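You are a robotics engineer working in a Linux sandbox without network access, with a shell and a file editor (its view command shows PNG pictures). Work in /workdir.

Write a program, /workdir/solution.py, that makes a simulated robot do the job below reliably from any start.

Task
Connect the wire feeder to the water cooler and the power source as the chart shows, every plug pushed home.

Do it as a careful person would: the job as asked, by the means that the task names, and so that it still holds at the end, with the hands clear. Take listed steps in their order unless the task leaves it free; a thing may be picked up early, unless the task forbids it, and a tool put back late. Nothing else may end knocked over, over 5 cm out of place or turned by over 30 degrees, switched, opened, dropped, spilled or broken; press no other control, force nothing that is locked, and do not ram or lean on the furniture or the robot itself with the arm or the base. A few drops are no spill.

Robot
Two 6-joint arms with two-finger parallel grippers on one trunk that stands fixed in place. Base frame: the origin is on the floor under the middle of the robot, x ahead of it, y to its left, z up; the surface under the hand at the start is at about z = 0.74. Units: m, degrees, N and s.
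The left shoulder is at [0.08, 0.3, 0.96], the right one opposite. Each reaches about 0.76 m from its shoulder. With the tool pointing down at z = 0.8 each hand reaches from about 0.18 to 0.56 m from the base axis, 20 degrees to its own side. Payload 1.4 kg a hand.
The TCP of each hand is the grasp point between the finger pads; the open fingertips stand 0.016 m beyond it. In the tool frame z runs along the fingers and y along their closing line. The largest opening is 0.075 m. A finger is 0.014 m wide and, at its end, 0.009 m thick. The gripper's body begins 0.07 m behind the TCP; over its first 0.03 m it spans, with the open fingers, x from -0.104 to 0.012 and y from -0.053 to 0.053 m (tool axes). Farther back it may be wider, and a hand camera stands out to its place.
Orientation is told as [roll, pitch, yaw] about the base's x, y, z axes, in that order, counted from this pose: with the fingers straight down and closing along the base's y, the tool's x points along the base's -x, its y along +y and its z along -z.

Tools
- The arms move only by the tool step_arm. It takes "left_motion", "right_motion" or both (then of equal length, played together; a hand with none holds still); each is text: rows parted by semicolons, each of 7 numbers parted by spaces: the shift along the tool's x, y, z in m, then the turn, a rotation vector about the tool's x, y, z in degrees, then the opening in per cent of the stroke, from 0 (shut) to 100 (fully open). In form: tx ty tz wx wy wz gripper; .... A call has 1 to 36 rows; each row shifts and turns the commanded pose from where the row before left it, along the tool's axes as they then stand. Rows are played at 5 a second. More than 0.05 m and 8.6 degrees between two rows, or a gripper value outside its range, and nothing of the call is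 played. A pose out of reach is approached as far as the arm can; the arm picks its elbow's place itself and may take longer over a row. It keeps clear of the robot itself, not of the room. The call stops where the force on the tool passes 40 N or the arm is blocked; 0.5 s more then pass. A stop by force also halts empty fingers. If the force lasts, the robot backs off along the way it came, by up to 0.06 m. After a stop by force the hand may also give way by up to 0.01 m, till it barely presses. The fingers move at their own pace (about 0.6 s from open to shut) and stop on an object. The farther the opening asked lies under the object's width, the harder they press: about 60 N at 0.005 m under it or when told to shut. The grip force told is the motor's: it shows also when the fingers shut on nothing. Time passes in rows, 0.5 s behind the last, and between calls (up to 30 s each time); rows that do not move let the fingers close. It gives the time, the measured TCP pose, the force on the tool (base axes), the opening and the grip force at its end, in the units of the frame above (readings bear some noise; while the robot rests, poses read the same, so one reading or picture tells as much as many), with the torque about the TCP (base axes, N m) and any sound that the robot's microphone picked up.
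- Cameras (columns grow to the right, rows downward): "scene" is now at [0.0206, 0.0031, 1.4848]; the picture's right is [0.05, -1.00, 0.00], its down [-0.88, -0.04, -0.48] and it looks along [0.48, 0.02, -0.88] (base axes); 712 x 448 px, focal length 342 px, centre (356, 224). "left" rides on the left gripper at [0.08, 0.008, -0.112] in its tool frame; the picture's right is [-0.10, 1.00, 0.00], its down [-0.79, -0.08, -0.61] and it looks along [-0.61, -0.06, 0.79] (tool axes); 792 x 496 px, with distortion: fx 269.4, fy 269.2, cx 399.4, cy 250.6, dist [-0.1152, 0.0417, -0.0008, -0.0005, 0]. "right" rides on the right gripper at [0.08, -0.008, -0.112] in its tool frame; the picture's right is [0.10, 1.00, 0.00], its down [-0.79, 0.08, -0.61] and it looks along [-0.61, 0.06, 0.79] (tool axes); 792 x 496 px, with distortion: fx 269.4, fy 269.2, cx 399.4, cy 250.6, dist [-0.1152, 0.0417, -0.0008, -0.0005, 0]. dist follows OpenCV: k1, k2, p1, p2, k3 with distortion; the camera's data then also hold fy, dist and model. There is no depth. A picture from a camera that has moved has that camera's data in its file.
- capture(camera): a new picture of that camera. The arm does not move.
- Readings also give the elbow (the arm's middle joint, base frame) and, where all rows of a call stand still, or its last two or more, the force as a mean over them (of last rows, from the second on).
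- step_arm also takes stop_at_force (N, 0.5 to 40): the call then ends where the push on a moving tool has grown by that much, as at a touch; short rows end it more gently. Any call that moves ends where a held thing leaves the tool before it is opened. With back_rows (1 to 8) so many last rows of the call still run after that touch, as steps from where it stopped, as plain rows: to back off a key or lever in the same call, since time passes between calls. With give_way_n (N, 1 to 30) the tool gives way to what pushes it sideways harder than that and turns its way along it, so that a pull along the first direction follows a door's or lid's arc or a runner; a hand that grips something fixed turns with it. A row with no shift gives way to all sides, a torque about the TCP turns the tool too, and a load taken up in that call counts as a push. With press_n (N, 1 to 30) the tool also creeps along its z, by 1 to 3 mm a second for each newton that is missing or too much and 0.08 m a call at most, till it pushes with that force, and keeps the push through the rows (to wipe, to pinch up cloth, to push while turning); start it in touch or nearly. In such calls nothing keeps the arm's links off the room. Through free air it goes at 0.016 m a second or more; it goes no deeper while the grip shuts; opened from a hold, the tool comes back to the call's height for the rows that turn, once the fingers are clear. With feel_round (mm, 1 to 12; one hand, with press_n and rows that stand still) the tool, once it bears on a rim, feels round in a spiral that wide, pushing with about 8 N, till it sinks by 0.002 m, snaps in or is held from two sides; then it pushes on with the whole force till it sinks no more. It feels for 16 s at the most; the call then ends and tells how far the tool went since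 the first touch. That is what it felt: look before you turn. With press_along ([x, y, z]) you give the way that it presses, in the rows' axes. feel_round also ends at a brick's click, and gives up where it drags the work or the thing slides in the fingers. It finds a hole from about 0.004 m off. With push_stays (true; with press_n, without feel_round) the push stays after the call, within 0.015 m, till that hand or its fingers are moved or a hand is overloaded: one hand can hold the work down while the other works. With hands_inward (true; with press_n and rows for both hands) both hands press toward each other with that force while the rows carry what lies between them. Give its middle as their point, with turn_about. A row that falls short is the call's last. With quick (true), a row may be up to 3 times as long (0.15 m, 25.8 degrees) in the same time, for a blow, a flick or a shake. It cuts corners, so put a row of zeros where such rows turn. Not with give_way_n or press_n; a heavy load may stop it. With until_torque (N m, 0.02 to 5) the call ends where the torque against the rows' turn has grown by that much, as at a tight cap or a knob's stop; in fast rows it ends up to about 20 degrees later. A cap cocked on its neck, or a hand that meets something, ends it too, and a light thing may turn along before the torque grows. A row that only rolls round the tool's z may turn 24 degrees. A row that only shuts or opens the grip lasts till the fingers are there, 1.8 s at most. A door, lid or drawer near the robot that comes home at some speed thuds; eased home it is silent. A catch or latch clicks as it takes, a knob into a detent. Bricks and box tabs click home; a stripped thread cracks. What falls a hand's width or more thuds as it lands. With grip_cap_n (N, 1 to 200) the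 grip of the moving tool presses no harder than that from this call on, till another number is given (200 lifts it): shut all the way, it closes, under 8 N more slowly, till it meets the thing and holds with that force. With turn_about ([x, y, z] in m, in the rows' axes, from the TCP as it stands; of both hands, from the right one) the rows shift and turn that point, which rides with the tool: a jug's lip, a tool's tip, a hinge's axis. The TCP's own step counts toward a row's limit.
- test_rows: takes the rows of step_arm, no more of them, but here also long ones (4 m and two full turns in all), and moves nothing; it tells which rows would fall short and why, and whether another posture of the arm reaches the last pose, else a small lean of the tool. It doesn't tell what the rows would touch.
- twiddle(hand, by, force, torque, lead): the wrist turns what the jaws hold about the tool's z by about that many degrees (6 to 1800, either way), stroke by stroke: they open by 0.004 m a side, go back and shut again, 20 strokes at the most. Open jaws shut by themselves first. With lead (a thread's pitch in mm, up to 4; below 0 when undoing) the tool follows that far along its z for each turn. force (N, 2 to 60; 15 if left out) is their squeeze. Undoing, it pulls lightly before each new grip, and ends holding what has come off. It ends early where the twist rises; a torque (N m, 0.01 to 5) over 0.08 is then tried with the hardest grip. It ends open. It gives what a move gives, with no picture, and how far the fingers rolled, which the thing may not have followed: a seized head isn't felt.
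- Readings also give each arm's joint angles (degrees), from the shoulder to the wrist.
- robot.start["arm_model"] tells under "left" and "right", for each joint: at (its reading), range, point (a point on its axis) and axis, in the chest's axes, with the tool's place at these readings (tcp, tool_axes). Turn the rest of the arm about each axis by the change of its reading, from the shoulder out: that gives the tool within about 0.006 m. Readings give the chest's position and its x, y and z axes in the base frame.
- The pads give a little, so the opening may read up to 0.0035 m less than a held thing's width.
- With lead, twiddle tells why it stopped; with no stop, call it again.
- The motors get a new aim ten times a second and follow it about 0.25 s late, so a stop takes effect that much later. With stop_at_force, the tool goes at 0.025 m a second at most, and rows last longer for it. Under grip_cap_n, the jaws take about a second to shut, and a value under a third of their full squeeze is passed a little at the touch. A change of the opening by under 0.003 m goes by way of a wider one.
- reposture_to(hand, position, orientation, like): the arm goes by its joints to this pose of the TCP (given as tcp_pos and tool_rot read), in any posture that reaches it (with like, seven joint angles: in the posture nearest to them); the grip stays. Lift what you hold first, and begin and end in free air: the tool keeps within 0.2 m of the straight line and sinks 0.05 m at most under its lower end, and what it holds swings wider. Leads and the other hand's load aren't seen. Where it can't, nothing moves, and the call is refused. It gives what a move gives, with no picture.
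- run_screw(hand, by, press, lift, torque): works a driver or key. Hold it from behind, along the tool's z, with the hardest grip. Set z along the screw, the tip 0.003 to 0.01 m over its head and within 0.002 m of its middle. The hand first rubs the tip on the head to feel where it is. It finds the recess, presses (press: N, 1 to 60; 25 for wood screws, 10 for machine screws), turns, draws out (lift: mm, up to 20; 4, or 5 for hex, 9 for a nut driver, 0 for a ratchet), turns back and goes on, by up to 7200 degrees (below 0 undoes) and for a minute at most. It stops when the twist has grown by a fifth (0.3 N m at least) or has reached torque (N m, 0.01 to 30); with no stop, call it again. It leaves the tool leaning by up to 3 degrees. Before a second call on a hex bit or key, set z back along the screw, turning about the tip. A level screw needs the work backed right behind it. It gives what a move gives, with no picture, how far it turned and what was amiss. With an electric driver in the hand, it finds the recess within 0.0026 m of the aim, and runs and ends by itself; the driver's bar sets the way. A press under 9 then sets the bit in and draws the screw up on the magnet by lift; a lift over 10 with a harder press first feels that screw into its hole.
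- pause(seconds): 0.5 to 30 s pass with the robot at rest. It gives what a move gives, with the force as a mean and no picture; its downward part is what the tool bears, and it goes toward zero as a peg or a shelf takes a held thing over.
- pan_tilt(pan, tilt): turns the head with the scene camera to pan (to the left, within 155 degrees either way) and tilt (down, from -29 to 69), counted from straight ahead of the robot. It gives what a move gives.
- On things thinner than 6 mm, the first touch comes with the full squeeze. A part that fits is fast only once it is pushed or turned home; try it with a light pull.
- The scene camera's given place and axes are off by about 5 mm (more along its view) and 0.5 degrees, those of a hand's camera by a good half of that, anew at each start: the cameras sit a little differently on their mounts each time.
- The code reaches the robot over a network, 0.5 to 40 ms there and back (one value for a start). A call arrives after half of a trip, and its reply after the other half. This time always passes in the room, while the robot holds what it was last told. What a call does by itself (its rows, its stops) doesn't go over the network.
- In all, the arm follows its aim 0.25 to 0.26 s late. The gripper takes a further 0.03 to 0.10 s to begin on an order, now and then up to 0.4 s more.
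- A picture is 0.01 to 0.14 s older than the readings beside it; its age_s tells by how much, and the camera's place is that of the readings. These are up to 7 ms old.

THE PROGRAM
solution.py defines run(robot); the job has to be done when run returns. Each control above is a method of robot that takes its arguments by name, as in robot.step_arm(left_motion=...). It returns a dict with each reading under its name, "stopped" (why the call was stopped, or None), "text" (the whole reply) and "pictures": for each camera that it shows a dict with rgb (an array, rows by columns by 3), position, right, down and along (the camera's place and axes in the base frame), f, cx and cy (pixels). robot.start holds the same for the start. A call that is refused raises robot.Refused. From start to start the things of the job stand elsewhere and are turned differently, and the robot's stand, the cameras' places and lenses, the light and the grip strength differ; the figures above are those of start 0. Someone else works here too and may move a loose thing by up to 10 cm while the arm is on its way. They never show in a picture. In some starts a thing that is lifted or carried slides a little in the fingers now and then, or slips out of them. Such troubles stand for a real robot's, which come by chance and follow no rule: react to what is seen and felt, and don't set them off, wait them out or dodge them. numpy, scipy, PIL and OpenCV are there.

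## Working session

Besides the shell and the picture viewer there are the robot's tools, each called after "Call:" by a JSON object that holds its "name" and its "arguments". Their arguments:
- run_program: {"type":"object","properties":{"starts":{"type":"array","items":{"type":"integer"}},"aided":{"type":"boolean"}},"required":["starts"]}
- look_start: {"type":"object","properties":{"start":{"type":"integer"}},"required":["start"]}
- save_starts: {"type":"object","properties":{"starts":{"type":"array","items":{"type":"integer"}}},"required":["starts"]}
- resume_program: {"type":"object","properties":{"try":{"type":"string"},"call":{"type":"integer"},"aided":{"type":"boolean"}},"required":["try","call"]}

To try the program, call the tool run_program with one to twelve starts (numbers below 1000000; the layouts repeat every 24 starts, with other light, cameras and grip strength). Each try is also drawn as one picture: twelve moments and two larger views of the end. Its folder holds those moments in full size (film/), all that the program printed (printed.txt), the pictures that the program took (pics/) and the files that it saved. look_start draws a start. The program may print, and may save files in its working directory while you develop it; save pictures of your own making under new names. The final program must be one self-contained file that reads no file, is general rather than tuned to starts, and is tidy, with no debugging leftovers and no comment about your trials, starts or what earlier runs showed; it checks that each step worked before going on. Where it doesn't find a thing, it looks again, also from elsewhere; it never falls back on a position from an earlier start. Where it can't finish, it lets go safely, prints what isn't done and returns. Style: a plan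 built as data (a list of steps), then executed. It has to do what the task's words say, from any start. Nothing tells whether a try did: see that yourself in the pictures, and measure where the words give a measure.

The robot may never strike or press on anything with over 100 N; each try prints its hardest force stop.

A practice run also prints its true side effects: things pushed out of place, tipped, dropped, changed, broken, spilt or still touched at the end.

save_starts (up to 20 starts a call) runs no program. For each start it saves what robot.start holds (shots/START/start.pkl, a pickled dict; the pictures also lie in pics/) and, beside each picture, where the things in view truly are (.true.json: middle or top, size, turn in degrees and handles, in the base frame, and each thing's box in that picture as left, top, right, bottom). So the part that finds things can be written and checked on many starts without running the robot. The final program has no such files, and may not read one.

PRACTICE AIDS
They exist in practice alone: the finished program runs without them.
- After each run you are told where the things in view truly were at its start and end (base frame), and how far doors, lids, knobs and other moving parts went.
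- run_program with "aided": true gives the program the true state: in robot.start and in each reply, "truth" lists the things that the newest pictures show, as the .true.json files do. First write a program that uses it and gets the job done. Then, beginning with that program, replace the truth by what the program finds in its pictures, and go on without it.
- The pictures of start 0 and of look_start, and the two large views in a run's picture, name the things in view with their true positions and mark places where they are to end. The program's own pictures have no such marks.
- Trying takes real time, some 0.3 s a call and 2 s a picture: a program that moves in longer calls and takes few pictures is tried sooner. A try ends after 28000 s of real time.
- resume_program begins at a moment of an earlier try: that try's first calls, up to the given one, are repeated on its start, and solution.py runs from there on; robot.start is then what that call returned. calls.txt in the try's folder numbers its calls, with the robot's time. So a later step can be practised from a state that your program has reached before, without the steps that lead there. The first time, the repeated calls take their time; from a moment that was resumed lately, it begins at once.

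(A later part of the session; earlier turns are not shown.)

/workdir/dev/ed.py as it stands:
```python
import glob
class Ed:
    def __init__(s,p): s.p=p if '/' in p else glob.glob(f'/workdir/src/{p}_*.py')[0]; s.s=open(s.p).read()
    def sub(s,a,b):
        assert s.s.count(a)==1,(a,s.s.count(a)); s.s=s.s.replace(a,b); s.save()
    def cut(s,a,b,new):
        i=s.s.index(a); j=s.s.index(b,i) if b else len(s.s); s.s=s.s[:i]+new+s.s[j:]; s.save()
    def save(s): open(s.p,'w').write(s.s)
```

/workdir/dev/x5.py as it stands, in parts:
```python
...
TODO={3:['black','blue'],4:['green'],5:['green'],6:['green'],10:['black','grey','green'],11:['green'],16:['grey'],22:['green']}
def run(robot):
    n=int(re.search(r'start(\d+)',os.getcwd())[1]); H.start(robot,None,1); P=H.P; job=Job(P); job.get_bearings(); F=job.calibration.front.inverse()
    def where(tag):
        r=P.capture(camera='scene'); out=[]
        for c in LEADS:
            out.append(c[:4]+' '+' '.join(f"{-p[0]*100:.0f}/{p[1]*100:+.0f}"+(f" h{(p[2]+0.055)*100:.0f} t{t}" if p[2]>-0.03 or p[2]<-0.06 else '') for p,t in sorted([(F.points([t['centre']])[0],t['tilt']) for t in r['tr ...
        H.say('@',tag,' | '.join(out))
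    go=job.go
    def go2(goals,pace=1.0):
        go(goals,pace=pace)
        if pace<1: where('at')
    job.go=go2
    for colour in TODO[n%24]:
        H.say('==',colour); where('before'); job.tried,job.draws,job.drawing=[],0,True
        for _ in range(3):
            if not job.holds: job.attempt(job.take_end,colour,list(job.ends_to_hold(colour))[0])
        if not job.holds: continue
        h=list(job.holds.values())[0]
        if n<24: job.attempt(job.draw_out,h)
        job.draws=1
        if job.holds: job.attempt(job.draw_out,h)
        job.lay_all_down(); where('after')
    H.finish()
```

Call:
{"name": "run_program", "arguments": {"starts": [3,27,10,34,5,29,11,35], "aided": true}}

```text
start 3: the program crashed; ended at 23 s after 11 calls; force stops 0; side effects: none; picture: runs/025_start3/film.png
truly, at the start (base frame, m): blue hose middle [0.388, 0.061, 0.748]; blue plug middle [0.316, 0.299, 0.75], turned -160.0 degrees; blue plug middle [0.45, -0.179, 0.749], turned 11.0 degrees; red hose middle [0.325, -0.009, 0.748]; red plug middle [0.422, 0.218, 0.749], turned 154.0 degrees; red plug middle [0.258, -0.248, 0.749], turned -13.0 degrees; green hose middle [0.342, 0.223, 0.752]; green plug middle [0.294, 0.467, 0.749], turned -167.0 degrees; green plug middle [0.398, -0.019, 0.749], turned 15.0 degrees; grey lead middle [0.323, -0.006, 0.746]; grey plug middle [0.297, 0.244, 0.752], turned -173.0 degrees; grey plug middle [0.343, -0.256, 0.752], turned 4.0 degrees; black lead middle [0.235, -0.14, 0.748]; black plug middle [0.232, 0.121, 0.753], turned -179.0 degrees; black plug middle [0.238, -0.401, 0.753], turned 1.0 degrees; water cooler middle [0.61, 0.25, 0.861], turned -90.0 degrees
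truly, at the end (base frame, m): blue hose middle [0.388, 0.061, 0.748]; blue plug middle [0.316, 0.299, 0.75], turned -160.0 degrees; blue plug middle [0.45, -0.179, 0.749], turned 11.0 degrees; red hose middle [0.325, -0.009, 0.748]; red plug middle [0.422, 0.218, 0.749], turned 154.0 degrees; red plug middle [0.258, -0.248, 0.749], turned -13.0 degrees; green hose middle [0.342, 0.223, 0.752]; green plug middle [0.294, 0.467, 0.749], turned -167.0 degrees; green plug middle [0.398, -0.019, 0.749], turned 15.0 degrees; grey lead middle [0.323, -0.006, 0.746]; grey plug middle [0.297, 0.244, 0.752], turned -173.0 degrees; grey plug middle [0.343, -0.256, 0.752], turned 4.0 degrees; black lead middle [0.235, -0.14, 0.748]; black plug middle [0.232, 0.121, 0.753], turned -179.0 degrees; black plug middle [0.238, -0.401, 0.753], turned 1.0 degrees; water cooler middle [0.61, 0.25, 0.861], turned -90.0 degrees
Traceback (most recent call last):
  File "/workdir/dev/x5.py", line 20, in run
    if not job.holds: job.attempt(job.take_end,colour,list(job.ends_to_hold(colour))[0])
                      ~~~~~~~~~~~^^^^^^^^^^^^^^^^^^^^^^^^^^^^^^^^^^^^^^^^^^^^^^^^^^^^^^^
  File "/workdir/dev/harness.py", line 96, in att
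    return oatt(j,g,*a)
  File "/workdir/dev/sol.py", line 2045, in attempt
    action(*details)
    ~~~~~~^^^^^^^^^^
  File "/workdir/dev/harness.py", line 94, in g
    try: action(*a)
         ~~~~~~^^^^
  File "/workdir/dev/sol.py", line 2052, in take_end
    hold = self.choose_hold(colour, machine)
  File "/workdir/dev/harness.py", line 38, in g
    r=f(self,*a,**k)
  File "/workdir/dev/sol.py", line 1909, in choose_hold
    for bench in self.benches([way] * (self.draws > 1) if self.holds else (way, -way)):
                 ~~~~~~~~~~~~^^^^^^^^^^^^^^^^^^^^^^^^^^^^^^^^^^^^^^^^^^^^^^^^^^^^^^^^^
  File "/workdir/dev/sol.py", line 1752, in benches
    yield self.bench("scene")
          ~~~~~~~~~~^^^^^^^^^
  File "/workdir/dev/sol.py", line 1736, in bench
    return Bench(self.look(camera), self.calibration, self.seated)
                 ~~~~~~~~~^^^^^^^^
  File "/workdir/dev/harness.py", line 39, in g
    if after: after(self,r,*a,**k)
              ~~~~~^^^^^^^^^^^^^^^
  File "/workdir/dev/harness.py", line 67, in lk
    snap(j,'look',(cam,v.pose))
    ~~~~^^^^^^^^^^^^^^^^^^^^^^^
  File "/workdir/dev/harness.py", line 32, in snap
    with open(f'snap_{P.n:03d}_{tag}.pkl','wb') as f: Pk(f).dump((job,extra))
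                                                      ~~~~~~~~~~^^^^^^^^^^^^^
AttributeError: Can't get local object 'run.<locals>.go2'

start 27: the program crashed; ended at 25 s after 11 calls; force stops 0; side effects: none; picture: runs/025_start27/film.png
truly, at the start (base frame, m): blue hose middle [0.388, 0.061, 0.748]; blue plug middle [0.316, 0.299, 0.75], turned -160.0 degrees; blue plug middle [0.45, -0.179, 0.749], turned 11.0 degrees; red hose middle [0.325, -0.009, 0.748]; red plug middle [0.422, 0.218, 0.749], turned 154.0 degrees; red plug middle [0.258, -0.248, 0.749], turned -13.0 degrees; green hose middle [0.342, 0.223, 0.752]; green plug middle [0.294, 0.467, 0.749], turned -167.0 degrees; green plug middle [0.398, -0.019, 0.749], turned 15.0 degrees; grey lead middle [0.323, -0.006, 0.746]; grey plug middle [0.297, 0.244, 0.752], turned -173.0 degrees; grey plug middle [0.343, -0.256, 0.752], turned 4.0 degrees; black lead middle [0.235, -0.14, 0.748]; black plug middle [0.232, 0.121, 0.753], turned -179.0 degrees; black plug middle [0.238, -0.401, 0.753], turned 1.0 degrees; water cooler middle [0.61, 0.25, 0.861], turned -90.0 degrees
truly, at the end (base frame, m): blue hose middle [0.388, 0.061, 0.748]; blue plug middle [0.316, 0.299, 0.75], turned -160.0 degrees; blue plug middle [0.45, -0.179, 0.749], turned 11.0 degrees; red hose middle [0.325, -0.009, 0.748]; red plug middle [0.422, 0.218, 0.749], turned 154.0 degrees; red plug middle [0.258, -0.248, 0.749], turned -13.0 degrees; green hose middle [0.342, 0.223, 0.752]; green plug middle [0.294, 0.467, 0.749], turned -167.0 degrees; green plug middle [0.398, -0.019, 0.749], turned 15.0 degrees; grey lead middle [0.323, -0.006, 0.746]; grey plug middle [0.297, 0.244, 0.752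], turned -173.0 degrees; grey plug middle [0.343, -0.256, 0.752], turned 4.0 degrees; black lead middle [0.235, -0.14, 0.748]; black plug middle [0.232, 0.121, 0.753], turned -179.0 degrees; black plug middle [0.238, -0.401, 0.753], turned 1.0 degrees; water cooler middle [0.61, 0.25, 0.861], turned -90.0 degrees
Traceback (most recent call last):
  File "/workdir/dev/x5.py", line 20, in run
    if not job.holds: job.attempt(job.take_end,colour,list(job.ends_to_hold(colour))[0])
                      ~~~~~~~~~~~^^^^^^^^^^^^^^^^^^^^^^^^^^^^^^^^^^^^^^^^^^^^^^^^^^^^^^^
  File "/workdir/dev/harness.py", line 96, in att
    return oatt(j,g,*a)
  File "/workdir/dev/sol.py", line 2045, in attempt
    action(*details)
    ~~~~~~^^^^^^^^^^
  File "/workdir/dev/harness.py", line 94, in g
    try: action(*a)
         ~~~~~~^^^^
  File "/workdir/dev/sol.py", line 2052, in take_end
    hold = self.choose_hold(colour, machine)
  File "/workdir/dev/harness.py", line 38, in g
    r=f(self,*a,**k)
  File "/workdir/dev/sol.py", line 1909, in choose_hold
    for bench in self.benches([way] * (self.draws > 1) if self.holds else (way, -way)):
                 ~~~~~~~~~~~~^^^^^^^^^^^^^^^^^^^^^^^^^^^^^^^^^^^^^^^^^^^^^^^^^^^^^^^^^
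  File "/workdir/dev/sol.py", line 1752, in benches
    yield self.bench("scene")
          ~~~~~~~~~~^^^^^^^^^
  File "/workdir/dev/sol.py", line 1736, in bench
    return Bench(self.look(camera), self.calibration, self.seated)
                 ~~~~~~~~~^^^^^^^^
  File "/workdir/dev/harness.py", line 39, in g
    if after: after(self,r,*a,**k)
              ~~~~~^^^^^^^^^^^^^^^
  File "/workdir/dev/harness.py", line 67, in lk
    snap(j,'look',(cam,v.pose))
    ~~~~^^^^^^^^^^^^^^^^^^^^^^^
  File "/workdir/dev/harness.py", line 32, in snap
    with open(f'snap_{P.n:03d}_{tag}.pkl','wb') as f: Pk(f).dump((job,extra))
                                                      ~~~~~~~~~~^^^^^^^^^^^^^
AttributeError: Can't get local object 'run.<locals>.go2'

start 10: the program crashed; ended at 25 s after 11 calls; force stops 0; side effects: none; picture: runs/025_start10/film.png
truly, at the start (base frame, m): blue hose middle [0.453, -0.247, 0.748]; blue plug middle [0.506, -0.005, 0.749], turned 168.0 degrees; blue plug middle [0.407, -0.491, 0.749], turned -11.0 degrees; red hose middle [0.351, -0.001, 0.749]; red plug middle [0.389, 0.243, 0.749], turned -3.0 degrees; red plug middle [0.272, -0.234, 0.753], turned 162.0 degrees; green hose middle [0.453, -0.166, 0.746]; green plug middle [0.425, 0.08, 0.749], turned 5.0 degrees; green plug middle [0.49, -0.412, 0.749], turned -173.0 degrees; grey lead middle [0.368, -0.087, 0.746]; grey plug middle [0.341, 0.162, 0.752], turned -178.0 degrees; grey plug middle [0.394, -0.336, 0.752], turned 0.0 degrees; black lead middle [0.291, -0.192, 0.748]; black plug middle [0.293, 0.069, 0.753], turned -179.0 degrees; black plug middle [0.29, -0.453, 0.753], turned -180.0 degrees; water cooler middle [0.66, 0.2, 0.861], turned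 -90.0 degrees
truly, at the end (base frame, m): blue hose middle [0.453, -0.247, 0.748]; blue plug middle [0.506, -0.005, 0.749], turned 168.0 degrees; blue plug middle [0.407, -0.491, 0.749], turned -11.0 degrees; red hose middle [0.351, -0.001, 0.749]; red plug middle [0.389, 0.243, 0.749], turned -3.0 degrees; red plug middle [0.272, -0.234, 0.753], turned 162.0 degrees; green hose middle [0.453, -0.166, 0.746]; green plug middle [0.425, 0.08, 0.749], turned 5.0 degrees; green plug middle [0.49, -0.412, 0.749], turned -173.0 degrees; grey lead middle [0.368, -0.087, 0.746]; grey plug middle [0.341, 0.162, 0.752], turned -178.0 degrees; grey plug middle [0.394, -0.336, 0.752], turned 0.0 degrees; black lead middle [0.291, -0.192, 0.748]; black plug middle [0.293, 0.069, 0.753], turned -179.0 degrees; black plug middle [0.29, -0.453, 0.753], turned -180.0 degrees
Traceback (most recent call last):
  File "/workdir/dev/x5.py", line 20, in run
    if not job.holds: job.attempt(job.take_end,colour,list(job.ends_to_hold(colour))[0])
                      ~~~~~~~~~~~^^^^^^^^^^^^^^^^^^^^^^^^^^^^^^^^^^^^^^^^^^^^^^^^^^^^^^^
  File "/workdir/dev/harness.py", line 96, in att
    return oatt(j,g,*a)
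  File "/workdir/dev/sol.py", line 2045, in attempt
    action(*details)
    ~~~~~~^^^^^^^^^^
  File "/workdir/dev/harness.py", line 94, in g
    try: action(*a)
         ~~~~~~^^^^
  File "/workdir/dev/sol.py", line 2052, in take_end
    hold = self.choose_hold(colour, machine)
  File "/workdir/dev/harness.py", line 38, in g
    r=f(self,*a,**k)
  File "/workdir/dev/sol.py", line 1909, in choose_hold
    for bench in self.benches([way] * (self.draws > 1) if self.holds else (way, -way)):
                 ~~~~~~~~~~~~^^^^^^^^^^^^^^^^^^^^^^^^^^^^^^^^^^^^^^^^^^^^^^^^^^^^^^^^^
  File "/workdir/dev/sol.py", line 1752, in benches
    yield self.bench("scene")
          ~~~~~~~~~~^^^^^^^^^
  File "/workdir/dev/sol.py", line 1736, in bench
    return Bench(self.look(camera), self.calibration, self.seated)
                 ~~~~~~~~~^^^^^^^^
  File "/workdir/dev/harness.py", line 39, in g
    if after: after(self,r,*a,**k)
              ~~~~~^^^^^^^^^^^^^^^
  File "/workdir/dev/harness.py", line 67, in lk
    snap(j,'look',(cam,v.pose))
    ~~~~^^^^^^^^^^^^^^^^^^^^^^^
  File "/workdir/dev/harness.py", line 32, in snap
    with open(f'snap_{P.n:03d}_{tag}.pkl','wb') as f: Pk(f).dump((job,extra))
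                                                      ~~~~~~~~~~^^^^^^^^^^^^^
AttributeError: Can't get local object 'run.<locals>.go2'

start 34: the program crashed; ended at 24 s after 11 calls; force stops 0; side effects: none; picture: runs/025_start34/film.png
truly, at the start (base frame, m): blue hose middle [0.453, -0.247, 0.748]; blue plug middle [0.506, -0.005, 0.749], turned 168.0 degrees; blue plug middle [0.407, -0.491, 0.749], turned -11.0 degrees; red hose middle [0.351, -0.001, 0.749]; red plug middle [0.389, 0.243, 0.749], turned -3.0 degrees; red plug middle [0.272, -0.234, 0.753], turned 162.0 degrees; green hose middle [0.453, -0.166, 0.746]; green plug middle [0.425, 0.08, 0.749], turned 5.0 degrees; green plug middle [0.49, -0.412, 0.749], turned -173.0 degrees; grey lead middle [0.368, -0.087, 0.746]; grey plug middle [0.341, 0.162, 0.752], turned -178.0 degrees; grey plug middle [0.394, -0.336, 0.752], turned 0.0 degrees; black lead middle [0.291, -0.192, 0.748]; black plug middle [0.293, 0.069, 0.753], turned -179.0 degrees; black plug middle [0.29, -0.453, 0.753], turned -180.0 degrees; water cooler middle [0.66, 0.2, 0.861], turned -90.0 degrees
truly, at the end (base frame, m): blue hose middle [0.453, -0.247, 0.748]; blue plug middle [0.506, -0.005, 0.749], turned 168.0 degrees; blue plug middle [0.407, -0.491, 0.749], turned -11.0 degrees; red hose middle [0.351, -0.001, 0.749]; red plug middle [0.389, 0.243, 0.749], turned -3.0 degrees; red plug middle [0.272, -0.234, 0.753], turned 162.0 degrees; green hose middle [0.453, -0.166, 0.746]; green plug middle [0.425, 0.08, 0.749], turned 5.0 degrees; green plug middle [0.49, -0.412, 0.749], turned -173.0 degrees; grey lead middle [0.368, -0.087, 0.746]; grey plug middle [0.341, 0.162, 0.752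], turned -178.0 degrees; grey plug middle [0.394, -0.336, 0.752], turned 0.0 degrees; black lead middle [0.291, -0.192, 0.748]; black plug middle [0.293, 0.069, 0.753], turned -179.0 degrees; black plug middle [0.29, -0.453, 0.753], turned -180.0 degrees
Traceback (most recent call last):
  File "/workdir/dev/x5.py", line 20, in run
    if not job.holds: job.attempt(job.take_end,colour,list(job.ends_to_hold(colour))[0])
                      ~~~~~~~~~~~^^^^^^^^^^^^^^^^^^^^^^^^^^^^^^^^^^^^^^^^^^^^^^^^^^^^^^^
  File "/workdir/dev/harness.py", line 96, in att
    return oatt(j,g,*a)
  File "/workdir/dev/sol.py", line 2045, in attempt
    action(*details)
    ~~~~~~^^^^^^^^^^
  File "/workdir/dev/harness.py", line 94, in g
    try: action(*a)
         ~~~~~~^^^^
  File "/workdir/dev/sol.py", line 2052, in take_end
    hold = self.choose_hold(colour, machine)
  File "/workdir/dev/harness.py", line 38, in g
    r=f(self,*a,**k)
  File "/workdir/dev/sol.py", line 1909, in choose_hold
    for bench in self.benches([way] * (self.draws > 1) if self.holds else (way, -way)):
                 ~~~~~~~~~~~~^^^^^^^^^^^^^^^^^^^^^^^^^^^^^^^^^^^^^^^^^^^^^^^^^^^^^^^^^
  File "/workdir/dev/sol.py", line 1752, in benches
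    yield self.bench("scene")
          ~~~~~~~~~~^^^^^^^^^
  File "/workdir/dev/sol.py", line 1736, in bench
    return Bench(self.look(camera), self.calibration, self.seated)
                 ~~~~~~~~~^^^^^^^^
  File "/workdir/dev/harness.py", line 39, in g
    if after: after(self,r,*a,**k)
              ~~~~~^^^^^^^^^^^^^^^
  File "/workdir/dev/harness.py", line 67, in lk
    snap(j,'look',(cam,v.pose))
    ~~~~^^^^^^^^^^^^^^^^^^^^^^^
  File "/workdir/dev/harness.py", line 32, in snap
    with open(f'snap_{P.n:03d}_{tag}.pkl','wb') as f: Pk(f).dump((job,extra))
                                                      ~~~~~~~~~~^^^^^^^^^^^^^
AttributeError: Can't get local object 'run.<locals>.go2'

start 5: the program crashed; ended at 25 s after 11 calls; force stops 0; side effects: none; picture: runs/025_start5/film.png
truly, at the start (base frame, m): blue hose middle [0.42, 0.037, 0.748]; blue plug middle [0.403, 0.284, 0.749], turned 4.0 degrees; blue plug middle [0.428, -0.211, 0.749], turned -179.0 degrees; red hose middle [0.317, 0.017, 0.746]; red plug middle [0.308, 0.265, 0.749], turned 177.0 degrees; red plug middle [0.325, -0.231, 0.749], turned -180.0 degrees; green hose middle [0.411, -0.127, 0.746]; green plug middle [0.462, 0.116, 0.749], turned 165.0 degrees; green plug middle [0.38, -0.373, 0.749], turned 176.0 degrees; grey lead middle [0.308, -0.217, 0.746]; grey plug middle [0.293, 0.034, 0.752], turned -176.0 degrees; grey plug middle [0.326, -0.467, 0.752], turned 4.0 degrees; black lead middle [0.248, -0.134, 0.748]; black plug middle [0.248, 0.127, 0.753], turned 0.0 degrees; black plug middle [0.248, -0.395, 0.753], turned -180.0 degrees; water cooler middle [0.607, 0.188, 0.861], turned -91.0 degrees
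truly, at the end (base frame, m): blue hose middle [0.42, 0.037, 0.748]; blue plug middle [0.403, 0.284, 0.749], turned 4.0 degrees; blue plug middle [0.428, -0.211, 0.749], turned -179.0 degrees; red hose middle [0.317, 0.017, 0.746]; red plug middle [0.308, 0.265, 0.749], turned 177.0 degrees; red plug middle [0.325, -0.231, 0.749], turned -180.0 degrees; green hose middle [0.411, -0.127, 0.746]; green plug middle [0.462, 0.116, 0.749], turned 165.0 degrees; green plug middle [0.38, -0.373, 0.749], turned 176.0 degrees; grey lead middle [0.308, -0.217, 0.746]; grey plug middle [0.293, 0.034, 0.752], turned -176.0 degrees; grey plug middle [0.326, -0.467, 0.752], turned 4.0 degrees; black lead middle [0.248, -0.134, 0.748]; black plug middle [0.248, 0.127, 0.753], turned 0.0 degrees; black plug middle [0.248, -0.395, 0.753], turned -180.0 degrees; water cooler middle [0.607, 0.188, 0.861], turned -91.0 degrees
Traceback (most recent call last):
  File "/workdir/dev/x5.py", line 20, in run
    if not job.holds: job.attempt(job.take_end,colour,list(job.ends_to_hold(colour))[0])
                      ~~~~~~~~~~~^^^^^^^^^^^^^^^^^^^^^^^^^^^^^^^^^^^^^^^^^^^^^^^^^^^^^^^
  File "/workdir/dev/harness.py", line 96, in att
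    return oatt(j,g,*a)
  File "/workdir/dev/sol.py", line 2045, in attempt
    action(*details)
    ~~~~~~^^^^^^^^^^
  File "/workdir/dev/harness.py", line 94, in g
    try: action(*a)
         ~~~~~~^^^^
  File "/workdir/dev/sol.py", line 2052, in take_end
    hold = self.choose_hold(colour, machine)
  File "/workdir/dev/harness.py", line 38, in g
    r=f(self,*a,**k)
  File "/workdir/dev/sol.py", line 1909, in choose_hold
    for bench in self.benches([way] * (self.draws > 1) if self.holds else (way, -way)):
                 ~~~~~~~~~~~~^^^^^^^^^^^^^^^^^^^^^^^^^^^^^^^^^^^^^^^^^^^^^^^^^^^^^^^^^
  File "/workdir/dev/sol.py", line 1752, in benches
    yield self.bench("scene")
          ~~~~~~~~~~^^^^^^^^^
  File "/workdir/dev/sol.py", line 1736, in bench
    return Bench(self.look(camera), self.calibration, self.seated)
                 ~~~~~~~~~^^^^^^^^
  File "/workdir/dev/harness.py", line 39, in g
    if after: after(self,r,*a,**k)
              ~~~~~^^^^^^^^^^^^^^^
  File "/workdir/dev/harness.py", line 67, in lk
    snap(j,'look',(cam,v.pose))
    ~~~~^^^^^^^^^^^^^^^^^^^^^^^
  File "/workdir/dev/harness.py", line 32, in snap
    with open(f'snap_{P.n:03d}_{tag}.pkl','wb') as f: Pk(f).dump((job,extra))
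                                                      ~~~~~~~~~~^^^^^^^^^^^^^
AttributeError: Can't get local object 'run.<locals>.go2'

start 29: the program crashed; ended at 25 s after 11 calls; force stops 0; side effects: none; picture: runs/025_start29/film.png
truly, at the start (base frame, m): blue hose middle [0.42, 0.037, 0.748]; blue plug middle [0.403, 0.284, 0.749], turned 4.0 degrees; blue plug middle [0.428, -0.211, 0.749], turned -179.0 degrees; red hose middle [0.317, 0.017, 0.746]; red plug middle [0.308, 0.265, 0.749], turned 177.0 degrees; red plug middle [0.325, -0.231, 0.749], turned -180.0 degrees; green hose middle [0.411, -0.127, 0.746]; green plug middle [0.462, 0.116, 0.749], turned 165.0 degrees; green plug middle [0.38, -0.373, 0.749], turned 176.0 degrees; grey lead middle [0.308, -0.217, 0.746]; grey plug middle [0.293, 0.034, 0.752], turned -176.0 degrees; grey plug middle [0.326, -0.467, 0.752], turned 4.0 degrees; black lead middle [0.248, -0.134, 0.748]; black plug middle [0.248, 0.127, 0.753], turned 0.0 degrees; black plug middle [0.248, -0.395, 0.753], turned -180.0 degrees; water cooler middle [0.607, 0.188, 0.861], turned -91.0 degrees
truly, at the end (base frame, m): blue hose middle [0.42, 0.037, 0.748]; blue plug middle [0.403, 0.284, 0.749], turned 4.0 degrees; blue plug middle [0.428, -0.211, 0.749], turned -179.0 degrees; red hose middle [0.317, 0.017, 0.746]; red plug middle [0.308, 0.265, 0.749], turned 177.0 degrees; red plug middle [0.325, -0.231, 0.749], turned -180.0 degrees; green hose middle [0.411, -0.127, 0.746]; green plug middle [0.462, 0.116, 0.749], turned 165.0 degrees; green plug middle [0.38, -0.373, 0.749], turned 176.0 degrees; grey lead middle [0.308, -0.217, 0.746]; grey plug middle [0.293, 0.034, 0.752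], turned -176.0 degrees; grey plug middle [0.326, -0.467, 0.752], turned 4.0 degrees; black lead middle [0.248, -0.134, 0.748]; black plug middle [0.248, 0.127, 0.753], turned 0.0 degrees; black plug middle [0.248, -0.395, 0.753], turned -180.0 degrees; water cooler middle [0.607, 0.188, 0.861], turned -91.0 degrees
Traceback (most recent call last):
  File "/workdir/dev/x5.py", line 20, in run
    if not job.holds: job.attempt(job.take_end,colour,list(job.ends_to_hold(colour))[0])
                      ~~~~~~~~~~~^^^^^^^^^^^^^^^^^^^^^^^^^^^^^^^^^^^^^^^^^^^^^^^^^^^^^^^
  File "/workdir/dev/harness.py", line 96, in att
    return oatt(j,g,*a)
  File "/workdir/dev/sol.py", line 2045, in attempt
    action(*details)
    ~~~~~~^^^^^^^^^^
  File "/workdir/dev/harness.py", line 94, in g
    try: action(*a)
         ~~~~~~^^^^
  File "/workdir/dev/sol.py", line 2052, in take_end
    hold = self.choose_hold(colour, machine)
  File "/workdir/dev/harness.py", line 38, in g
    r=f(self,*a,**k)
  File "/workdir/dev/sol.py", line 1909, in choose_hold
    for bench in self.benches([way] * (self.draws > 1) if self.holds else (way, -way)):
                 ~~~~~~~~~~~~^^^^^^^^^^^^^^^^^^^^^^^^^^^^^^^^^^^^^^^^^^^^^^^^^^^^^^^^^
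  File "/workdir/dev/sol.py", line 1752, in benches
    yield self.bench("scene")
          ~~~~~~~~~~^^^^^^^^^
  File "/workdir/dev/sol.py", line 1736, in bench
    return Bench(self.look(camera), self.calibration, self.seated)
                 ~~~~~~~~~^^^^^^^^
  File "/workdir/dev/harness.py", line 39, in g
    if after: after(self,r,*a,**k)
              ~~~~~^^^^^^^^^^^^^^^
  File "/workdir/dev/harness.py", line 67, in lk
    snap(j,'look',(cam,v.pose))
    ~~~~^^^^^^^^^^^^^^^^^^^^^^^
  File "/workdir/dev/harness.py", line 32, in snap
    with open(f'snap_{P.n:03d}_{tag}.pkl','wb') as f: Pk(f).dump((job,extra))
                                                      ~~~~~~~~~~^^^^^^^^^^^^^
AttributeError: Can't get local object 'run.<locals>.go2'

start 11: the program crashed; ended at 24 s after 11 calls; force stops 0; side effects: none; picture: runs/025_start11/film.png
truly, at the start (base frame, m): blue hose middle [0.52, 0.126, 0.746]; blue plug middle [0.541, 0.373, 0.749], turned -4.0 degrees; blue plug middle [0.495, -0.121, 0.749], turned 174.0 degrees; red hose middle [0.429, -0.042, 0.747]; red plug middle [0.381, 0.201, 0.749], turned -169.0 degrees; red plug middle [0.486, -0.283, 0.749], turned 5.0 degrees; green hose middle [0.477, -0.118, 0.746]; green plug middle [0.506, 0.128, 0.749], turned 173.0 degrees; green plug middle [0.448, -0.365, 0.749], turned -6.0 degrees; grey lead middle [0.351, -0.172, 0.746]; grey plug middle [0.351, 0.079, 0.752], turned -180.0 degrees; grey plug middle [0.354, -0.423, 0.752], turned 0.0 degrees; black lead middle [0.289, -0.169, 0.748]; black plug middle [0.277, 0.091, 0.753], turned 2.0 degrees; black plug middle [0.3, -0.43, 0.753], turned -177.0 degrees; water cooler middle [0.66, 0.2, 0.861], turned -90.0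 degrees
truly, at the end (base frame, m): blue hose middle [0.52, 0.126, 0.746]; blue plug middle [0.541, 0.373, 0.749], turned -4.0 degrees; blue plug middle [0.495, -0.121, 0.749], turned 174.0 degrees; red hose middle [0.429, -0.042, 0.747]; red plug middle [0.381, 0.201, 0.749], turned -169.0 degrees; red plug middle [0.486, -0.283, 0.749], turned 5.0 degrees; green hose middle [0.477, -0.118, 0.746]; green plug middle [0.506, 0.128, 0.749], turned 173.0 degrees; green plug middle [0.448, -0.365, 0.749], turned -6.0 degrees; grey lead middle [0.351, -0.172, 0.746]; grey plug middle [0.351, 0.079, 0.752], turned -180.0 degrees; grey plug middle [0.354, -0.423, 0.752], turned 0.0 degrees; black lead middle [0.289, -0.169, 0.748]; black plug middle [0.277, 0.091, 0.753], turned 2.0 degrees; black plug middle [0.3, -0.43, 0.753], turned -177.0 degrees
Traceback (most recent call last):
  File "/workdir/dev/x5.py", line 20, in run
    if not job.holds: job.attempt(job.take_end,colour,list(job.ends_to_hold(colour))[0])
                      ~~~~~~~~~~~^^^^^^^^^^^^^^^^^^^^^^^^^^^^^^^^^^^^^^^^^^^^^^^^^^^^^^^
  File "/workdir/dev/harness.py", line 96, in att
    return oatt(j,g,*a)
  File "/workdir/dev/sol.py", line 2045, in attempt
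    action(*details)
    ~~~~~~^^^^^^^^^^
  File "/workdir/dev/harness.py", line 94, in g
    try: action(*a)
         ~~~~~~^^^^
  File "/workdir/dev/sol.py", line 2052, in take_end
    hold = self.choose_hold(colour, machine)
  File "/workdir/dev/harness.py", line 38, in g
    r=f(self,*a,**k)
  File "/workdir/dev/sol.py", line 1909, in choose_hold
    for bench in self.benches([way] * (self.draws > 1) if self.holds else (way, -way)):
                 ~~~~~~~~~~~~^^^^^^^^^^^^^^^^^^^^^^^^^^^^^^^^^^^^^^^^^^^^^^^^^^^^^^^^^
  File "/workdir/dev/sol.py", line 1752, in benches
    yield self.bench("scene")
          ~~~~~~~~~~^^^^^^^^^
  File "/workdir/dev/sol.py", line 1736, in bench
    return Bench(self.look(camera), self.calibration, self.seated)
                 ~~~~~~~~~^^^^^^^^
  File "/workdir/dev/harness.py", line 39, in g
    if after: after(self,r,*a,**k)
              ~~~~~^^^^^^^^^^^^^^^
  File "/workdir/dev/harness.py", line 67, in lk
    snap(j,'look',(cam,v.pose))
    ~~~~^^^^^^^^^^^^^^^^^^^^^^^
  File "/workdir/dev/harness.py", line 32, in snap
    with open(f'snap_{P.n:03d}_{tag}.pkl','wb') as f: Pk(f).dump((job,extra))
                                                      ~~~~~~~~~~^^^^^^^^^^^^^
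AttributeError: Can't get local object 'run.<locals>.go2'

start 35: the program crashed; ended at 25 s after 11 calls; force stops 0; side effects: none; picture: runs/025_start35/film.png
truly, at the start (base frame, m): blue hose middle [0.52, 0.126, 0.746]; blue plug middle [0.541, 0.373, 0.749], turned -4.0 degrees; blue plug middle [0.495, -0.121, 0.749], turned 174.0 degrees; red hose middle [0.429, -0.042, 0.747]; red plug middle [0.381, 0.201, 0.749], turned -169.0 degrees; red plug middle [0.486, -0.283, 0.749], turned 5.0 degrees; green hose middle [0.477, -0.118, 0.746]; green plug middle [0.506, 0.128, 0.749], turned 173.0 degrees; green plug middle [0.448, -0.365, 0.749], turned -6.0 degrees; grey lead middle [0.351, -0.172, 0.746]; grey plug middle [0.351, 0.079, 0.752], turned -180.0 degrees; grey plug middle [0.354, -0.423, 0.752], turned 0.0 degrees; black lead middle [0.289, -0.169, 0.748]; black plug middle [0.277, 0.091, 0.753], turned 2.0 degrees; black plug middle [0.3, -0.43, 0.753], turned -177.0 degrees; water cooler middle [0.66, 0.2, 0.861], turned -90.0 degrees
truly, at the end (base frame, m): blue hose middle [0.52, 0.126, 0.746]; blue plug middle [0.541, 0.373, 0.749], turned -4.0 degrees; blue plug middle [0.495, -0.121, 0.749], turned 174.0 degrees; red hose middle [0.429, -0.042, 0.747]; red plug middle [0.381, 0.201, 0.749], turned -169.0 degrees; red plug middle [0.486, -0.283, 0.749], turned 5.0 degrees; green hose middle [0.477, -0.118, 0.746]; green plug middle [0.506, 0.128, 0.749], turned 173.0 degrees; green plug middle [0.448, -0.365, 0.749], turned -6.0 degrees; grey lead middle [0.351, -0.172, 0.746]; grey plug middle [0.351, 0.079, 0.752], turned -180.0 degrees; grey plug middle [0.354, -0.423, 0.752], turned 0.0 degrees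; black lead middle [0.289, -0.169, 0.748]; black plug middle [0.277, 0.091, 0.753], turned 2.0 degrees; black plug middle [0.3, -0.43, 0.753], turned -177.0 degrees
Traceback (most recent call last):
  File "/workdir/dev/x5.py", line 20, in run
    if not job.holds: job.attempt(job.take_end,colour,list(job.ends_to_hold(colour))[0])
                      ~~~~~~~~~~~^^^^^^^^^^^^^^^^^^^^^^^^^^^^^^^^^^^^^^^^^^^^^^^^^^^^^^^
  File "/workdir/dev/harness.py", line 96, in att
    return oatt(j,g,*a)
  File "/workdir/dev/sol.py", line 2045, in attempt
    action(*details)
    ~~~~~~^^^^^^^^^^
  File "/workdir/dev/harness.py", line 94, in g
    try: action(*a)
         ~~~~~~^^^^
  File "/workdir/dev/sol.py", line 2052, in take_end
    hold = self.choose_hold(colour, machine)
  File "/workdir/dev/harness.py", line 38, in g
    r=f(self,*a,**k)
  File "/workdir/dev/sol.py", line 1909, in choose_hold
    for bench in self.benches([way] * (self.draws > 1) if self.holds else (way, -way)):
                 ~~~~~~~~~~~~^^^^^^^^^^^^^^^^^^^^^^^^^^^^^^^^^^^^^^^^^^^^^^^^^^^^^^^^^
  File "/workdir/dev/sol.py", line 1752, in benches
    yield self.bench("scene")
          ~~~~~~~~~~^^^^^^^^^
  File "/workdir/dev/sol.py", line 1736, in bench
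    return Bench(self.look(camera), self.calibration, self.seated)
                 ~~~~~~~~~^^^^^^^^
  File "/workdir/dev/harness.py", line 39, in g
    if after: after(self,r,*a,**k)
              ~~~~~^^^^^^^^^^^^^^^
  File "/workdir/dev/harness.py", line 67, in lk
    snap(j,'look',(cam,v.pose))
    ~~~~^^^^^^^^^^^^^^^^^^^^^^^
  File "/workdir/dev/harness.py", line 32, in snap
    with open(f'snap_{P.n:03d}_{tag}.pkl','wb') as f: Pk(f).dump((job,extra))
                                                      ~~~~~~~~~~^^^^^^^^^^^^^
AttributeError: Can't get local object 'run.<locals>.go2'
```

```bash
cd /workdir; python3 - <<'E'
import sys; sys.path.insert(0,'dev')
from ed import Ed
e=Ed('/workdir/dev/x5.py')
e.sub("def run(robot):\n","H.snap=lambda *a:None\ndef run(robot):\n    try: run1(robot)\n    except Exception:\n        import traceback; print(traceback.format_exc()[-300:])\ndef run1(robot):\n")
E
rm -rf runs/025_*
```

```text
(no output)
```

Call:
{"name": "run_program", "arguments": {"starts": [3,27,10,34,5,29,11,35], "aided": true}}

```text
start 3: the program ran to its end; ended at 123 s after 60 calls; force stops 0; side effects: none; picture: runs/026_start3/film.png
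truly, at the start (base frame, m): blue hose middle [0.388, 0.061, 0.748]; blue plug middle [0.316, 0.299, 0.75], turned -160.0 degrees; blue plug middle [0.45, -0.179, 0.749], turned 11.0 degrees; red hose middle [0.325, -0.009, 0.748]; red plug middle [0.422, 0.218, 0.749], turned 154.0 degrees; red plug middle [0.258, -0.248, 0.749], turned -13.0 degrees; green hose middle [0.342, 0.223, 0.752]; green plug middle [0.294, 0.467, 0.749], turned -167.0 degrees; green plug middle [0.398, -0.019, 0.749], turned 15.0 degrees; grey lead middle [0.323, -0.006, 0.746]; grey plug middle [0.297, 0.244, 0.752], turned -173.0 degrees; grey plug middle [0.343, -0.256, 0.752], turned 4.0 degrees; black lead middle [0.235, -0.14, 0.748]; black plug middle [0.232, 0.121, 0.753], turned -179.0 degrees; black plug middle [0.238, -0.401, 0.753], turned 1.0 degrees; water cooler middle [0.61, 0.25, 0.861], turned -90.0 degrees
truly, at the end (base frame, m): blue hose middle [0.396, 0.067, 0.749]; blue plug middle [0.327, 0.304, 0.749], turned -161.0 degrees; blue plug middle [0.454, -0.175, 0.749], turned 10.0 degrees; red hose middle [0.344, 0.087, 0.748]; red plug middle [0.471, 0.3, 0.749], turned -33.0 degrees; red plug middle [0.217, -0.125, 0.749], turned 148.0 degrees; green hose middle [0.355, 0.229, 0.75]; green plug middle [0.306, 0.472, 0.749], turned 10.0 degrees; green plug middle [0.402, -0.015, 0.749], turned -166.0 degrees; grey lead middle [0.325, -0.008, 0.746]; grey plug middle [0.311, 0.243, 0.752], turned -176.0 degrees; grey plug middle [0.341, -0.258, 0.752], turned 6.0 degrees; black lead middle [0.334, 0.203, 0.754]; black plug middle [0.357, 0.461, 0.753], turned -178.0 degrees; black plug middle [0.249, -0.04, 0.753], turned -29.0 degrees; water cooler middle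 [0.61, 0.25, 0.861], turned -90.0 degrees

start 27: the program ran to its end; ended at 114 s after 53 calls; force stops 0; side effects: none; picture: runs/026_start27/film.png
truly, at the start (base frame, m): blue hose middle [0.388, 0.061, 0.748]; blue plug middle [0.316, 0.299, 0.75], turned -160.0 degrees; blue plug middle [0.45, -0.179, 0.749], turned 11.0 degrees; red hose middle [0.325, -0.009, 0.748]; red plug middle [0.422, 0.218, 0.749], turned 154.0 degrees; red plug middle [0.258, -0.248, 0.749], turned -13.0 degrees; green hose middle [0.342, 0.223, 0.752]; green plug middle [0.294, 0.467, 0.749], turned -167.0 degrees; green plug middle [0.398, -0.019, 0.749], turned 15.0 degrees; grey lead middle [0.323, -0.006, 0.746]; grey plug middle [0.297, 0.244, 0.752], turned -173.0 degrees; grey plug middle [0.343, -0.256, 0.752], turned 4.0 degrees; black lead middle [0.235, -0.14, 0.748]; black plug middle [0.232, 0.121, 0.753], turned -179.0 degrees; black plug middle [0.238, -0.401, 0.753], turned 1.0 degrees; water cooler middle [0.61, 0.25, 0.861], turned -90.0 degrees
truly, at the end (base frame, m): blue hose middle [0.256, 0.129, 0.746]; blue plug middle [0.273, 0.376, 0.749], turned -8.0 degrees; blue plug middle [0.266, -0.118, 0.749], turned -175.0 degrees; red hose middle [0.325, -0.013, 0.748]; red plug middle [0.412, 0.219, 0.749], turned 156.0 degrees; red plug middle [0.257, -0.251, 0.749], turned -16.0 degrees; green hose middle [0.384, 0.295, 0.752]; green plug middle [0.306, 0.53, 0.749], turned 22.0 degrees; green plug middle [0.423, 0.052, 0.749], turned -176.0 degrees; grey lead middle [0.322, -0.006, 0.746]; grey plug middle [0.289, 0.243, 0.752], turned -173.0 degrees; grey plug middle [0.341, -0.256, 0.752], turned 10.0 degrees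; black lead middle [0.41, 0.265, 0.753]; black plug middle [0.337, 0.515, 0.753], turned 18.0 degrees; black plug middle [0.446, 0.008, 0.753], turned -175.0 degrees; water cooler middle [0.61, 0.25, 0.861], turned -90.0 degrees

start 10: the program ran to its end; ended at 212 s after 99 calls; force stops 0; side effects: hook black lead a on the floor; hook black lead b on the floor; picture: runs/026_start10/film.png
truly, at the start (base frame, m): blue hose middle [0.453, -0.247, 0.748]; blue plug middle [0.506, -0.005, 0.749], turned 168.0 degrees; blue plug middle [0.407, -0.491, 0.749], turned -11.0 degrees; red hose middle [0.351, -0.001, 0.749]; red plug middle [0.389, 0.243, 0.749], turned -3.0 degrees; red plug middle [0.272, -0.234, 0.753], turned 162.0 degrees; green hose middle [0.453, -0.166, 0.746]; green plug middle [0.425, 0.08, 0.749], turned 5.0 degrees; green plug middle [0.49, -0.412, 0.749], turned -173.0 degrees; grey lead middle [0.368, -0.087, 0.746]; grey plug middle [0.341, 0.162, 0.752], turned -178.0 degrees; grey plug middle [0.394, -0.336, 0.752], turned 0.0 degrees; black lead middle [0.291, -0.192, 0.748]; black plug middle [0.293, 0.069, 0.753], turned -179.0 degrees; black plug middle [0.29, -0.453, 0.753], turned -180.0 degrees; water cooler middle [0.66, 0.2, 0.861], turned -90.0 degrees
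truly, at the end (base frame, m): blue hose middle [0.428, 0.049, 0.746]; blue plug middle [0.473, 0.293, 0.749], turned 168.0 degrees; blue plug middle [0.398, -0.197, 0.749], turned -6.0 degrees; red hose middle [0.344, 0.279, 0.746]; red plug middle [0.29, 0.521, 0.75], turned 8.0 degrees; red plug middle [0.387, 0.035, 0.751], turned -156.0 degrees; green hose middle [0.362, 0.16, 0.749]; green plug middle [0.398, 0.406, 0.749], turned 175.0 degrees; green plug middle [0.316, -0.084, 0.749], turned -14.0 degrees; grey lead middle [0.391, 0.47, 0.711]; grey plug middle [0.411, 0.265, 0.754], turned 6.0 degrees

start 34: the program ran to its end; ended at 159 s after 81 calls; force stops 0; side effects: none; picture: runs/026_start34/film.png
truly, at the start (base frame, m): blue hose middle [0.453, -0.247, 0.748]; blue plug middle [0.506, -0.005, 0.749], turned 168.0 degrees; blue plug middle [0.407, -0.491, 0.749], turned -11.0 degrees; red hose middle [0.351, -0.001, 0.749]; red plug middle [0.389, 0.243, 0.749], turned -3.0 degrees; red plug middle [0.272, -0.234, 0.753], turned 162.0 degrees; green hose middle [0.453, -0.166, 0.746]; green plug middle [0.425, 0.08, 0.749], turned 5.0 degrees; green plug middle [0.49, -0.412, 0.749], turned -173.0 degrees; grey lead middle [0.368, -0.087, 0.746]; grey plug middle [0.341, 0.162, 0.752], turned -178.0 degrees; grey plug middle [0.394, -0.336, 0.752], turned 0.0 degrees; black lead middle [0.291, -0.192, 0.748]; black plug middle [0.293, 0.069, 0.753], turned -179.0 degrees; black plug middle [0.29, -0.453, 0.753], turned -180.0 degrees; water cooler middle [0.66, 0.2, 0.861], turned -90.0 degrees
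truly, at the end (base frame, m): blue hose middle [0.415, -0.049, 0.756]; blue plug middle [0.526, 0.172, 0.749], turned -25.0 degrees; blue plug middle [0.294, -0.265, 0.749], turned 147.0 degrees; red hose middle [0.37, 0.005, 0.746]; red plug middle [0.464, 0.234, 0.749], turned -22.0 degrees; red plug middle [0.276, -0.225, 0.749], turned 158.0 degrees; green hose middle [0.44, 0.221, 0.749]; green plug middle [0.47, 0.468, 0.749], turned -8.0 degrees; green plug middle [0.41, -0.026, 0.749], turned 175.0 degrees; grey lead middle [0.365, 0.155, 0.751]; grey plug middle [0.411, 0.401, 0.752], turned -9.0 degrees; grey plug middle [0.312, -0.091, 0.752], turned 168.0 degrees; black lead middle [0.375, 0.139, 0.751]; black plug middle [0.341, 0.398, 0.753], turned 5.0 degrees; black plug middle [0.406, -0.121, 0.753], turned -172.0 degrees

start 5: the program ran to its end; ended at 107 s after 50 calls; force stops 0; side effects: none; picture: runs/026_start5/film.png
truly, at the start (base frame, m): blue hose middle [0.42, 0.037, 0.748]; blue plug middle [0.403, 0.284, 0.749], turned 4.0 degrees; blue plug middle [0.428, -0.211, 0.749], turned -179.0 degrees; red hose middle [0.317, 0.017, 0.746]; red plug middle [0.308, 0.265, 0.749], turned 177.0 degrees; red plug middle [0.325, -0.231, 0.749], turned -180.0 degrees; green hose middle [0.411, -0.127, 0.746]; green plug middle [0.462, 0.116, 0.749], turned 165.0 degrees; green plug middle [0.38, -0.373, 0.749], turned 176.0 degrees; grey lead middle [0.308, -0.217, 0.746]; grey plug middle [0.293, 0.034, 0.752], turned -176.0 degrees; grey plug middle [0.326, -0.467, 0.752], turned 4.0 degrees; black lead middle [0.248, -0.134, 0.748]; black plug middle [0.248, 0.127, 0.753], turned 0.0 degrees; black plug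 middle [0.248, -0.395, 0.753], turned -180.0 degrees; water cooler middle [0.607, 0.188, 0.861], turned -91.0 degrees
truly, at the end (base frame, m): blue hose middle [0.346, -0.297, 0.746]; blue plug middle [0.35, -0.049, 0.75], turned -175.0 degrees; blue plug middle [0.345, -0.545, 0.749], turned 0.0 degrees; red hose middle [0.317, 0.017, 0.746]; red plug middle [0.308, 0.265, 0.749], turned 173.0 degrees; red plug middle [0.325, -0.231, 0.749], turned -177.0 degrees; green hose middle [0.33, -0.296, 0.751]; green plug middle [0.402, -0.058, 0.749], turned -24.0 degrees; green plug middle [0.276, -0.538, 0.749], turned 173.0 degrees; grey lead middle [0.308, -0.218, 0.746]; grey plug middle [0.291, 0.032, 0.752], turned -177.0 degrees; grey plug middle [0.323, -0.469, 0.752], turned 3.0 degrees; black lead middle [0.248, -0.134, 0.748]; black plug middle [0.248, 0.127, 0.753], turned 0.0 degrees; black plug middle [0.248, -0.395, 0.753], turned -180.0 degrees; water cooler middle [0.607, 0.188, 0.861], turned -91.0 degrees

start 29: the program ran to its end; ended at 67 s after 30 calls; force stops 0; side effects: none; picture: runs/026_start29/film.png
truly, at the start (base frame, m): blue hose middle [0.42, 0.037, 0.748]; blue plug middle [0.403, 0.284, 0.749], turned 4.0 degrees; blue plug middle [0.428, -0.211, 0.749], turned -179.0 degrees; red hose middle [0.317, 0.017, 0.746]; red plug middle [0.308, 0.265, 0.749], turned 177.0 degrees; red plug middle [0.325, -0.231, 0.749], turned -180.0 degrees; green hose middle [0.411, -0.127, 0.746]; green plug middle [0.462, 0.116, 0.749], turned 165.0 degrees; green plug middle [0.38, -0.373, 0.749], turned 176.0 degrees; grey lead middle [0.308, -0.217, 0.746]; grey plug middle [0.293, 0.034, 0.752], turned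 -176.0 degrees; grey plug middle [0.326, -0.467, 0.752], turned 4.0 degrees; black lead middle [0.248, -0.134, 0.748]; black plug middle [0.248, 0.127, 0.753], turned 0.0 degrees; black plug middle [0.248, -0.395, 0.753], turned -180.0 degrees; water cooler middle [0.607, 0.188, 0.861], turned -91.0 degrees
truly, at the end (base frame, m): blue hose middle [0.365, 0.065, 0.746]; blue plug middle [0.353, 0.313, 0.749], turned -175.0 degrees; blue plug middle [0.362, -0.183, 0.749], turned -3.0 degrees; red hose middle [0.317, 0.017, 0.746]; red plug middle [0.309, 0.265, 0.749], turned -179.0 degrees; red plug middle [0.325, -0.231, 0.749], turned 2.0 degrees; green hose middle [0.307, 0.173, 0.749]; green plug middle [0.271, 0.419, 0.749], turned 8.0 degrees; green plug middle [0.342, -0.073, 0.749], turned -171.0 degrees; grey lead middle [0.308, -0.217, 0.746]; grey plug middle [0.293, 0.033, 0.752], turned -176.0 degrees; grey plug middle [0.326, -0.468, 0.752], turned 4.0 degrees; black lead middle [0.248, -0.134, 0.748]; black plug middle [0.248, 0.127, 0.753], turned 179.0 degrees; black plug middle [0.248, -0.396, 0.753], turned 173.0 degrees; water cooler middle [0.607, 0.188, 0.861], turned -91.0 degrees

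start 11: the program ran to its end; ended at 70 s after 32 calls; force stops 0; side effects: none; picture: runs/026_start11/film.png
truly, at the start (base frame, m): blue hose middle [0.52, 0.126, 0.746]; blue plug middle [0.541, 0.373, 0.749], turned -4.0 degrees; blue plug middle [0.495, -0.121, 0.749], turned 174.0 degrees; red hose middle [0.429, -0.042, 0.747]; red plug middle [0.381, 0.201, 0.749], turned -169.0 degrees; red plug middle [0.486, -0.283, 0.749], turned 5.0 degrees; green hose middle [0.477, -0.118, 0.746]; green plug middle [0.506, 0.128, 0.749], turned 173.0 degrees; green plug middle [0.448, -0.365, 0.749], turned -6.0 degrees; grey lead middle [0.351, -0.172, 0.746]; grey plug middle [0.351, 0.079, 0.752], turned -180.0 degrees; grey plug middle [0.354, -0.423, 0.752], turned 0.0 degrees; black lead middle [0.289, -0.169, 0.748]; black plug middle [0.277, 0.091, 0.753], turned 2.0 degrees; black plug middle [0.3, -0.43, 0.753], turned -177.0 degrees; water cooler middle [0.66, 0.2, 0.861], turned -90.0 degrees
truly, at the end (base frame, m): blue hose middle [0.523, 0.123, 0.746]; blue plug middle [0.54, 0.37, 0.749], turned 176.0 degrees; blue plug middle [0.502, -0.124, 0.749], turned -6.0 degrees; red hose middle [0.367, 0.242, 0.746]; red plug middle [0.302, 0.481, 0.749], turned 15.0 degrees; red plug middle [0.439, 0.005, 0.749], turned -161.0 degrees; green hose middle [0.407, 0.167, 0.748]; green plug middle [0.348, 0.408, 0.749], turned -168.0 degrees; green plug middle [0.487, -0.068, 0.749], turned 21.0 degrees; grey lead middle [0.35, -0.172, 0.746]; grey plug middle [0.348, 0.079, 0.752], turned 0.0 degrees; grey plug middle [0.351, -0.424, 0.752], turned 180.0 degrees; black lead middle [0.289, -0.169, 0.748]; black plug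 middle [0.277, 0.091, 0.753], turned 2.0 degrees; black plug middle [0.3, -0.43, 0.753], turned -177.0 degrees

start 35: the program ran to its end; ended at 82 s after 39 calls; force stops 0; side effects: none; picture: runs/026_start35/film.png
truly, at the start (base frame, m): blue hose middle [0.52, 0.126, 0.746]; blue plug middle [0.541, 0.373, 0.749], turned -4.0 degrees; blue plug middle [0.495, -0.121, 0.749], turned 174.0 degrees; red hose middle [0.429, -0.042, 0.747]; red plug middle [0.381, 0.201, 0.749], turned -169.0 degrees; red plug middle [0.486, -0.283, 0.749], turned 5.0 degrees; green hose middle [0.477, -0.118, 0.746]; green plug middle [0.506, 0.128, 0.749], turned 173.0 degrees; green plug middle [0.448, -0.365, 0.749], turned -6.0 degrees; grey lead middle [0.351, -0.172, 0.746]; grey plug middle [0.351, 0.079, 0.752], turned -180.0 degrees; grey plug middle [0.354, -0.423, 0.752], turned 0.0 degrees; black lead middle [0.289, -0.169, 0.748]; black plug middle [0.277, 0.091, 0.753], turned 2.0 degrees; black plug middle [0.3, -0.43, 0.753], turned -177.0 degrees; water cooler middle [0.66, 0.2, 0.861], turned -90.0 degrees
truly, at the end (base frame, m): blue hose middle [0.523, 0.125, 0.746]; blue plug middle [0.538, 0.373, 0.749], turned -3.0 degrees; blue plug middle [0.495, -0.121, 0.749], turned 171.0 degrees; red hose middle [0.437, -0.292, 0.746]; red plug middle [0.378, -0.052, 0.749], turned 11.0 degrees; red plug middle [0.52, -0.526, 0.749], turned -157.0 degrees; green hose middle [0.414, -0.294, 0.748]; green plug middle [0.448, -0.048, 0.749], turned 173.0 degrees; green plug middle [0.383, -0.541, 0.749], turned -8.0 degrees; grey lead middle [0.35, -0.172, 0.746]; grey plug middle [0.349, 0.079, 0.752], turned -180.0 degrees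; grey plug middle [0.352, -0.423, 0.752], turned 1.0 degrees; black lead middle [0.289, -0.169, 0.748]; black plug middle [0.277, 0.091, 0.753], turned 2.0 degrees; black plug middle [0.3, -0.43, 0.753], turned -177.0 degrees
```

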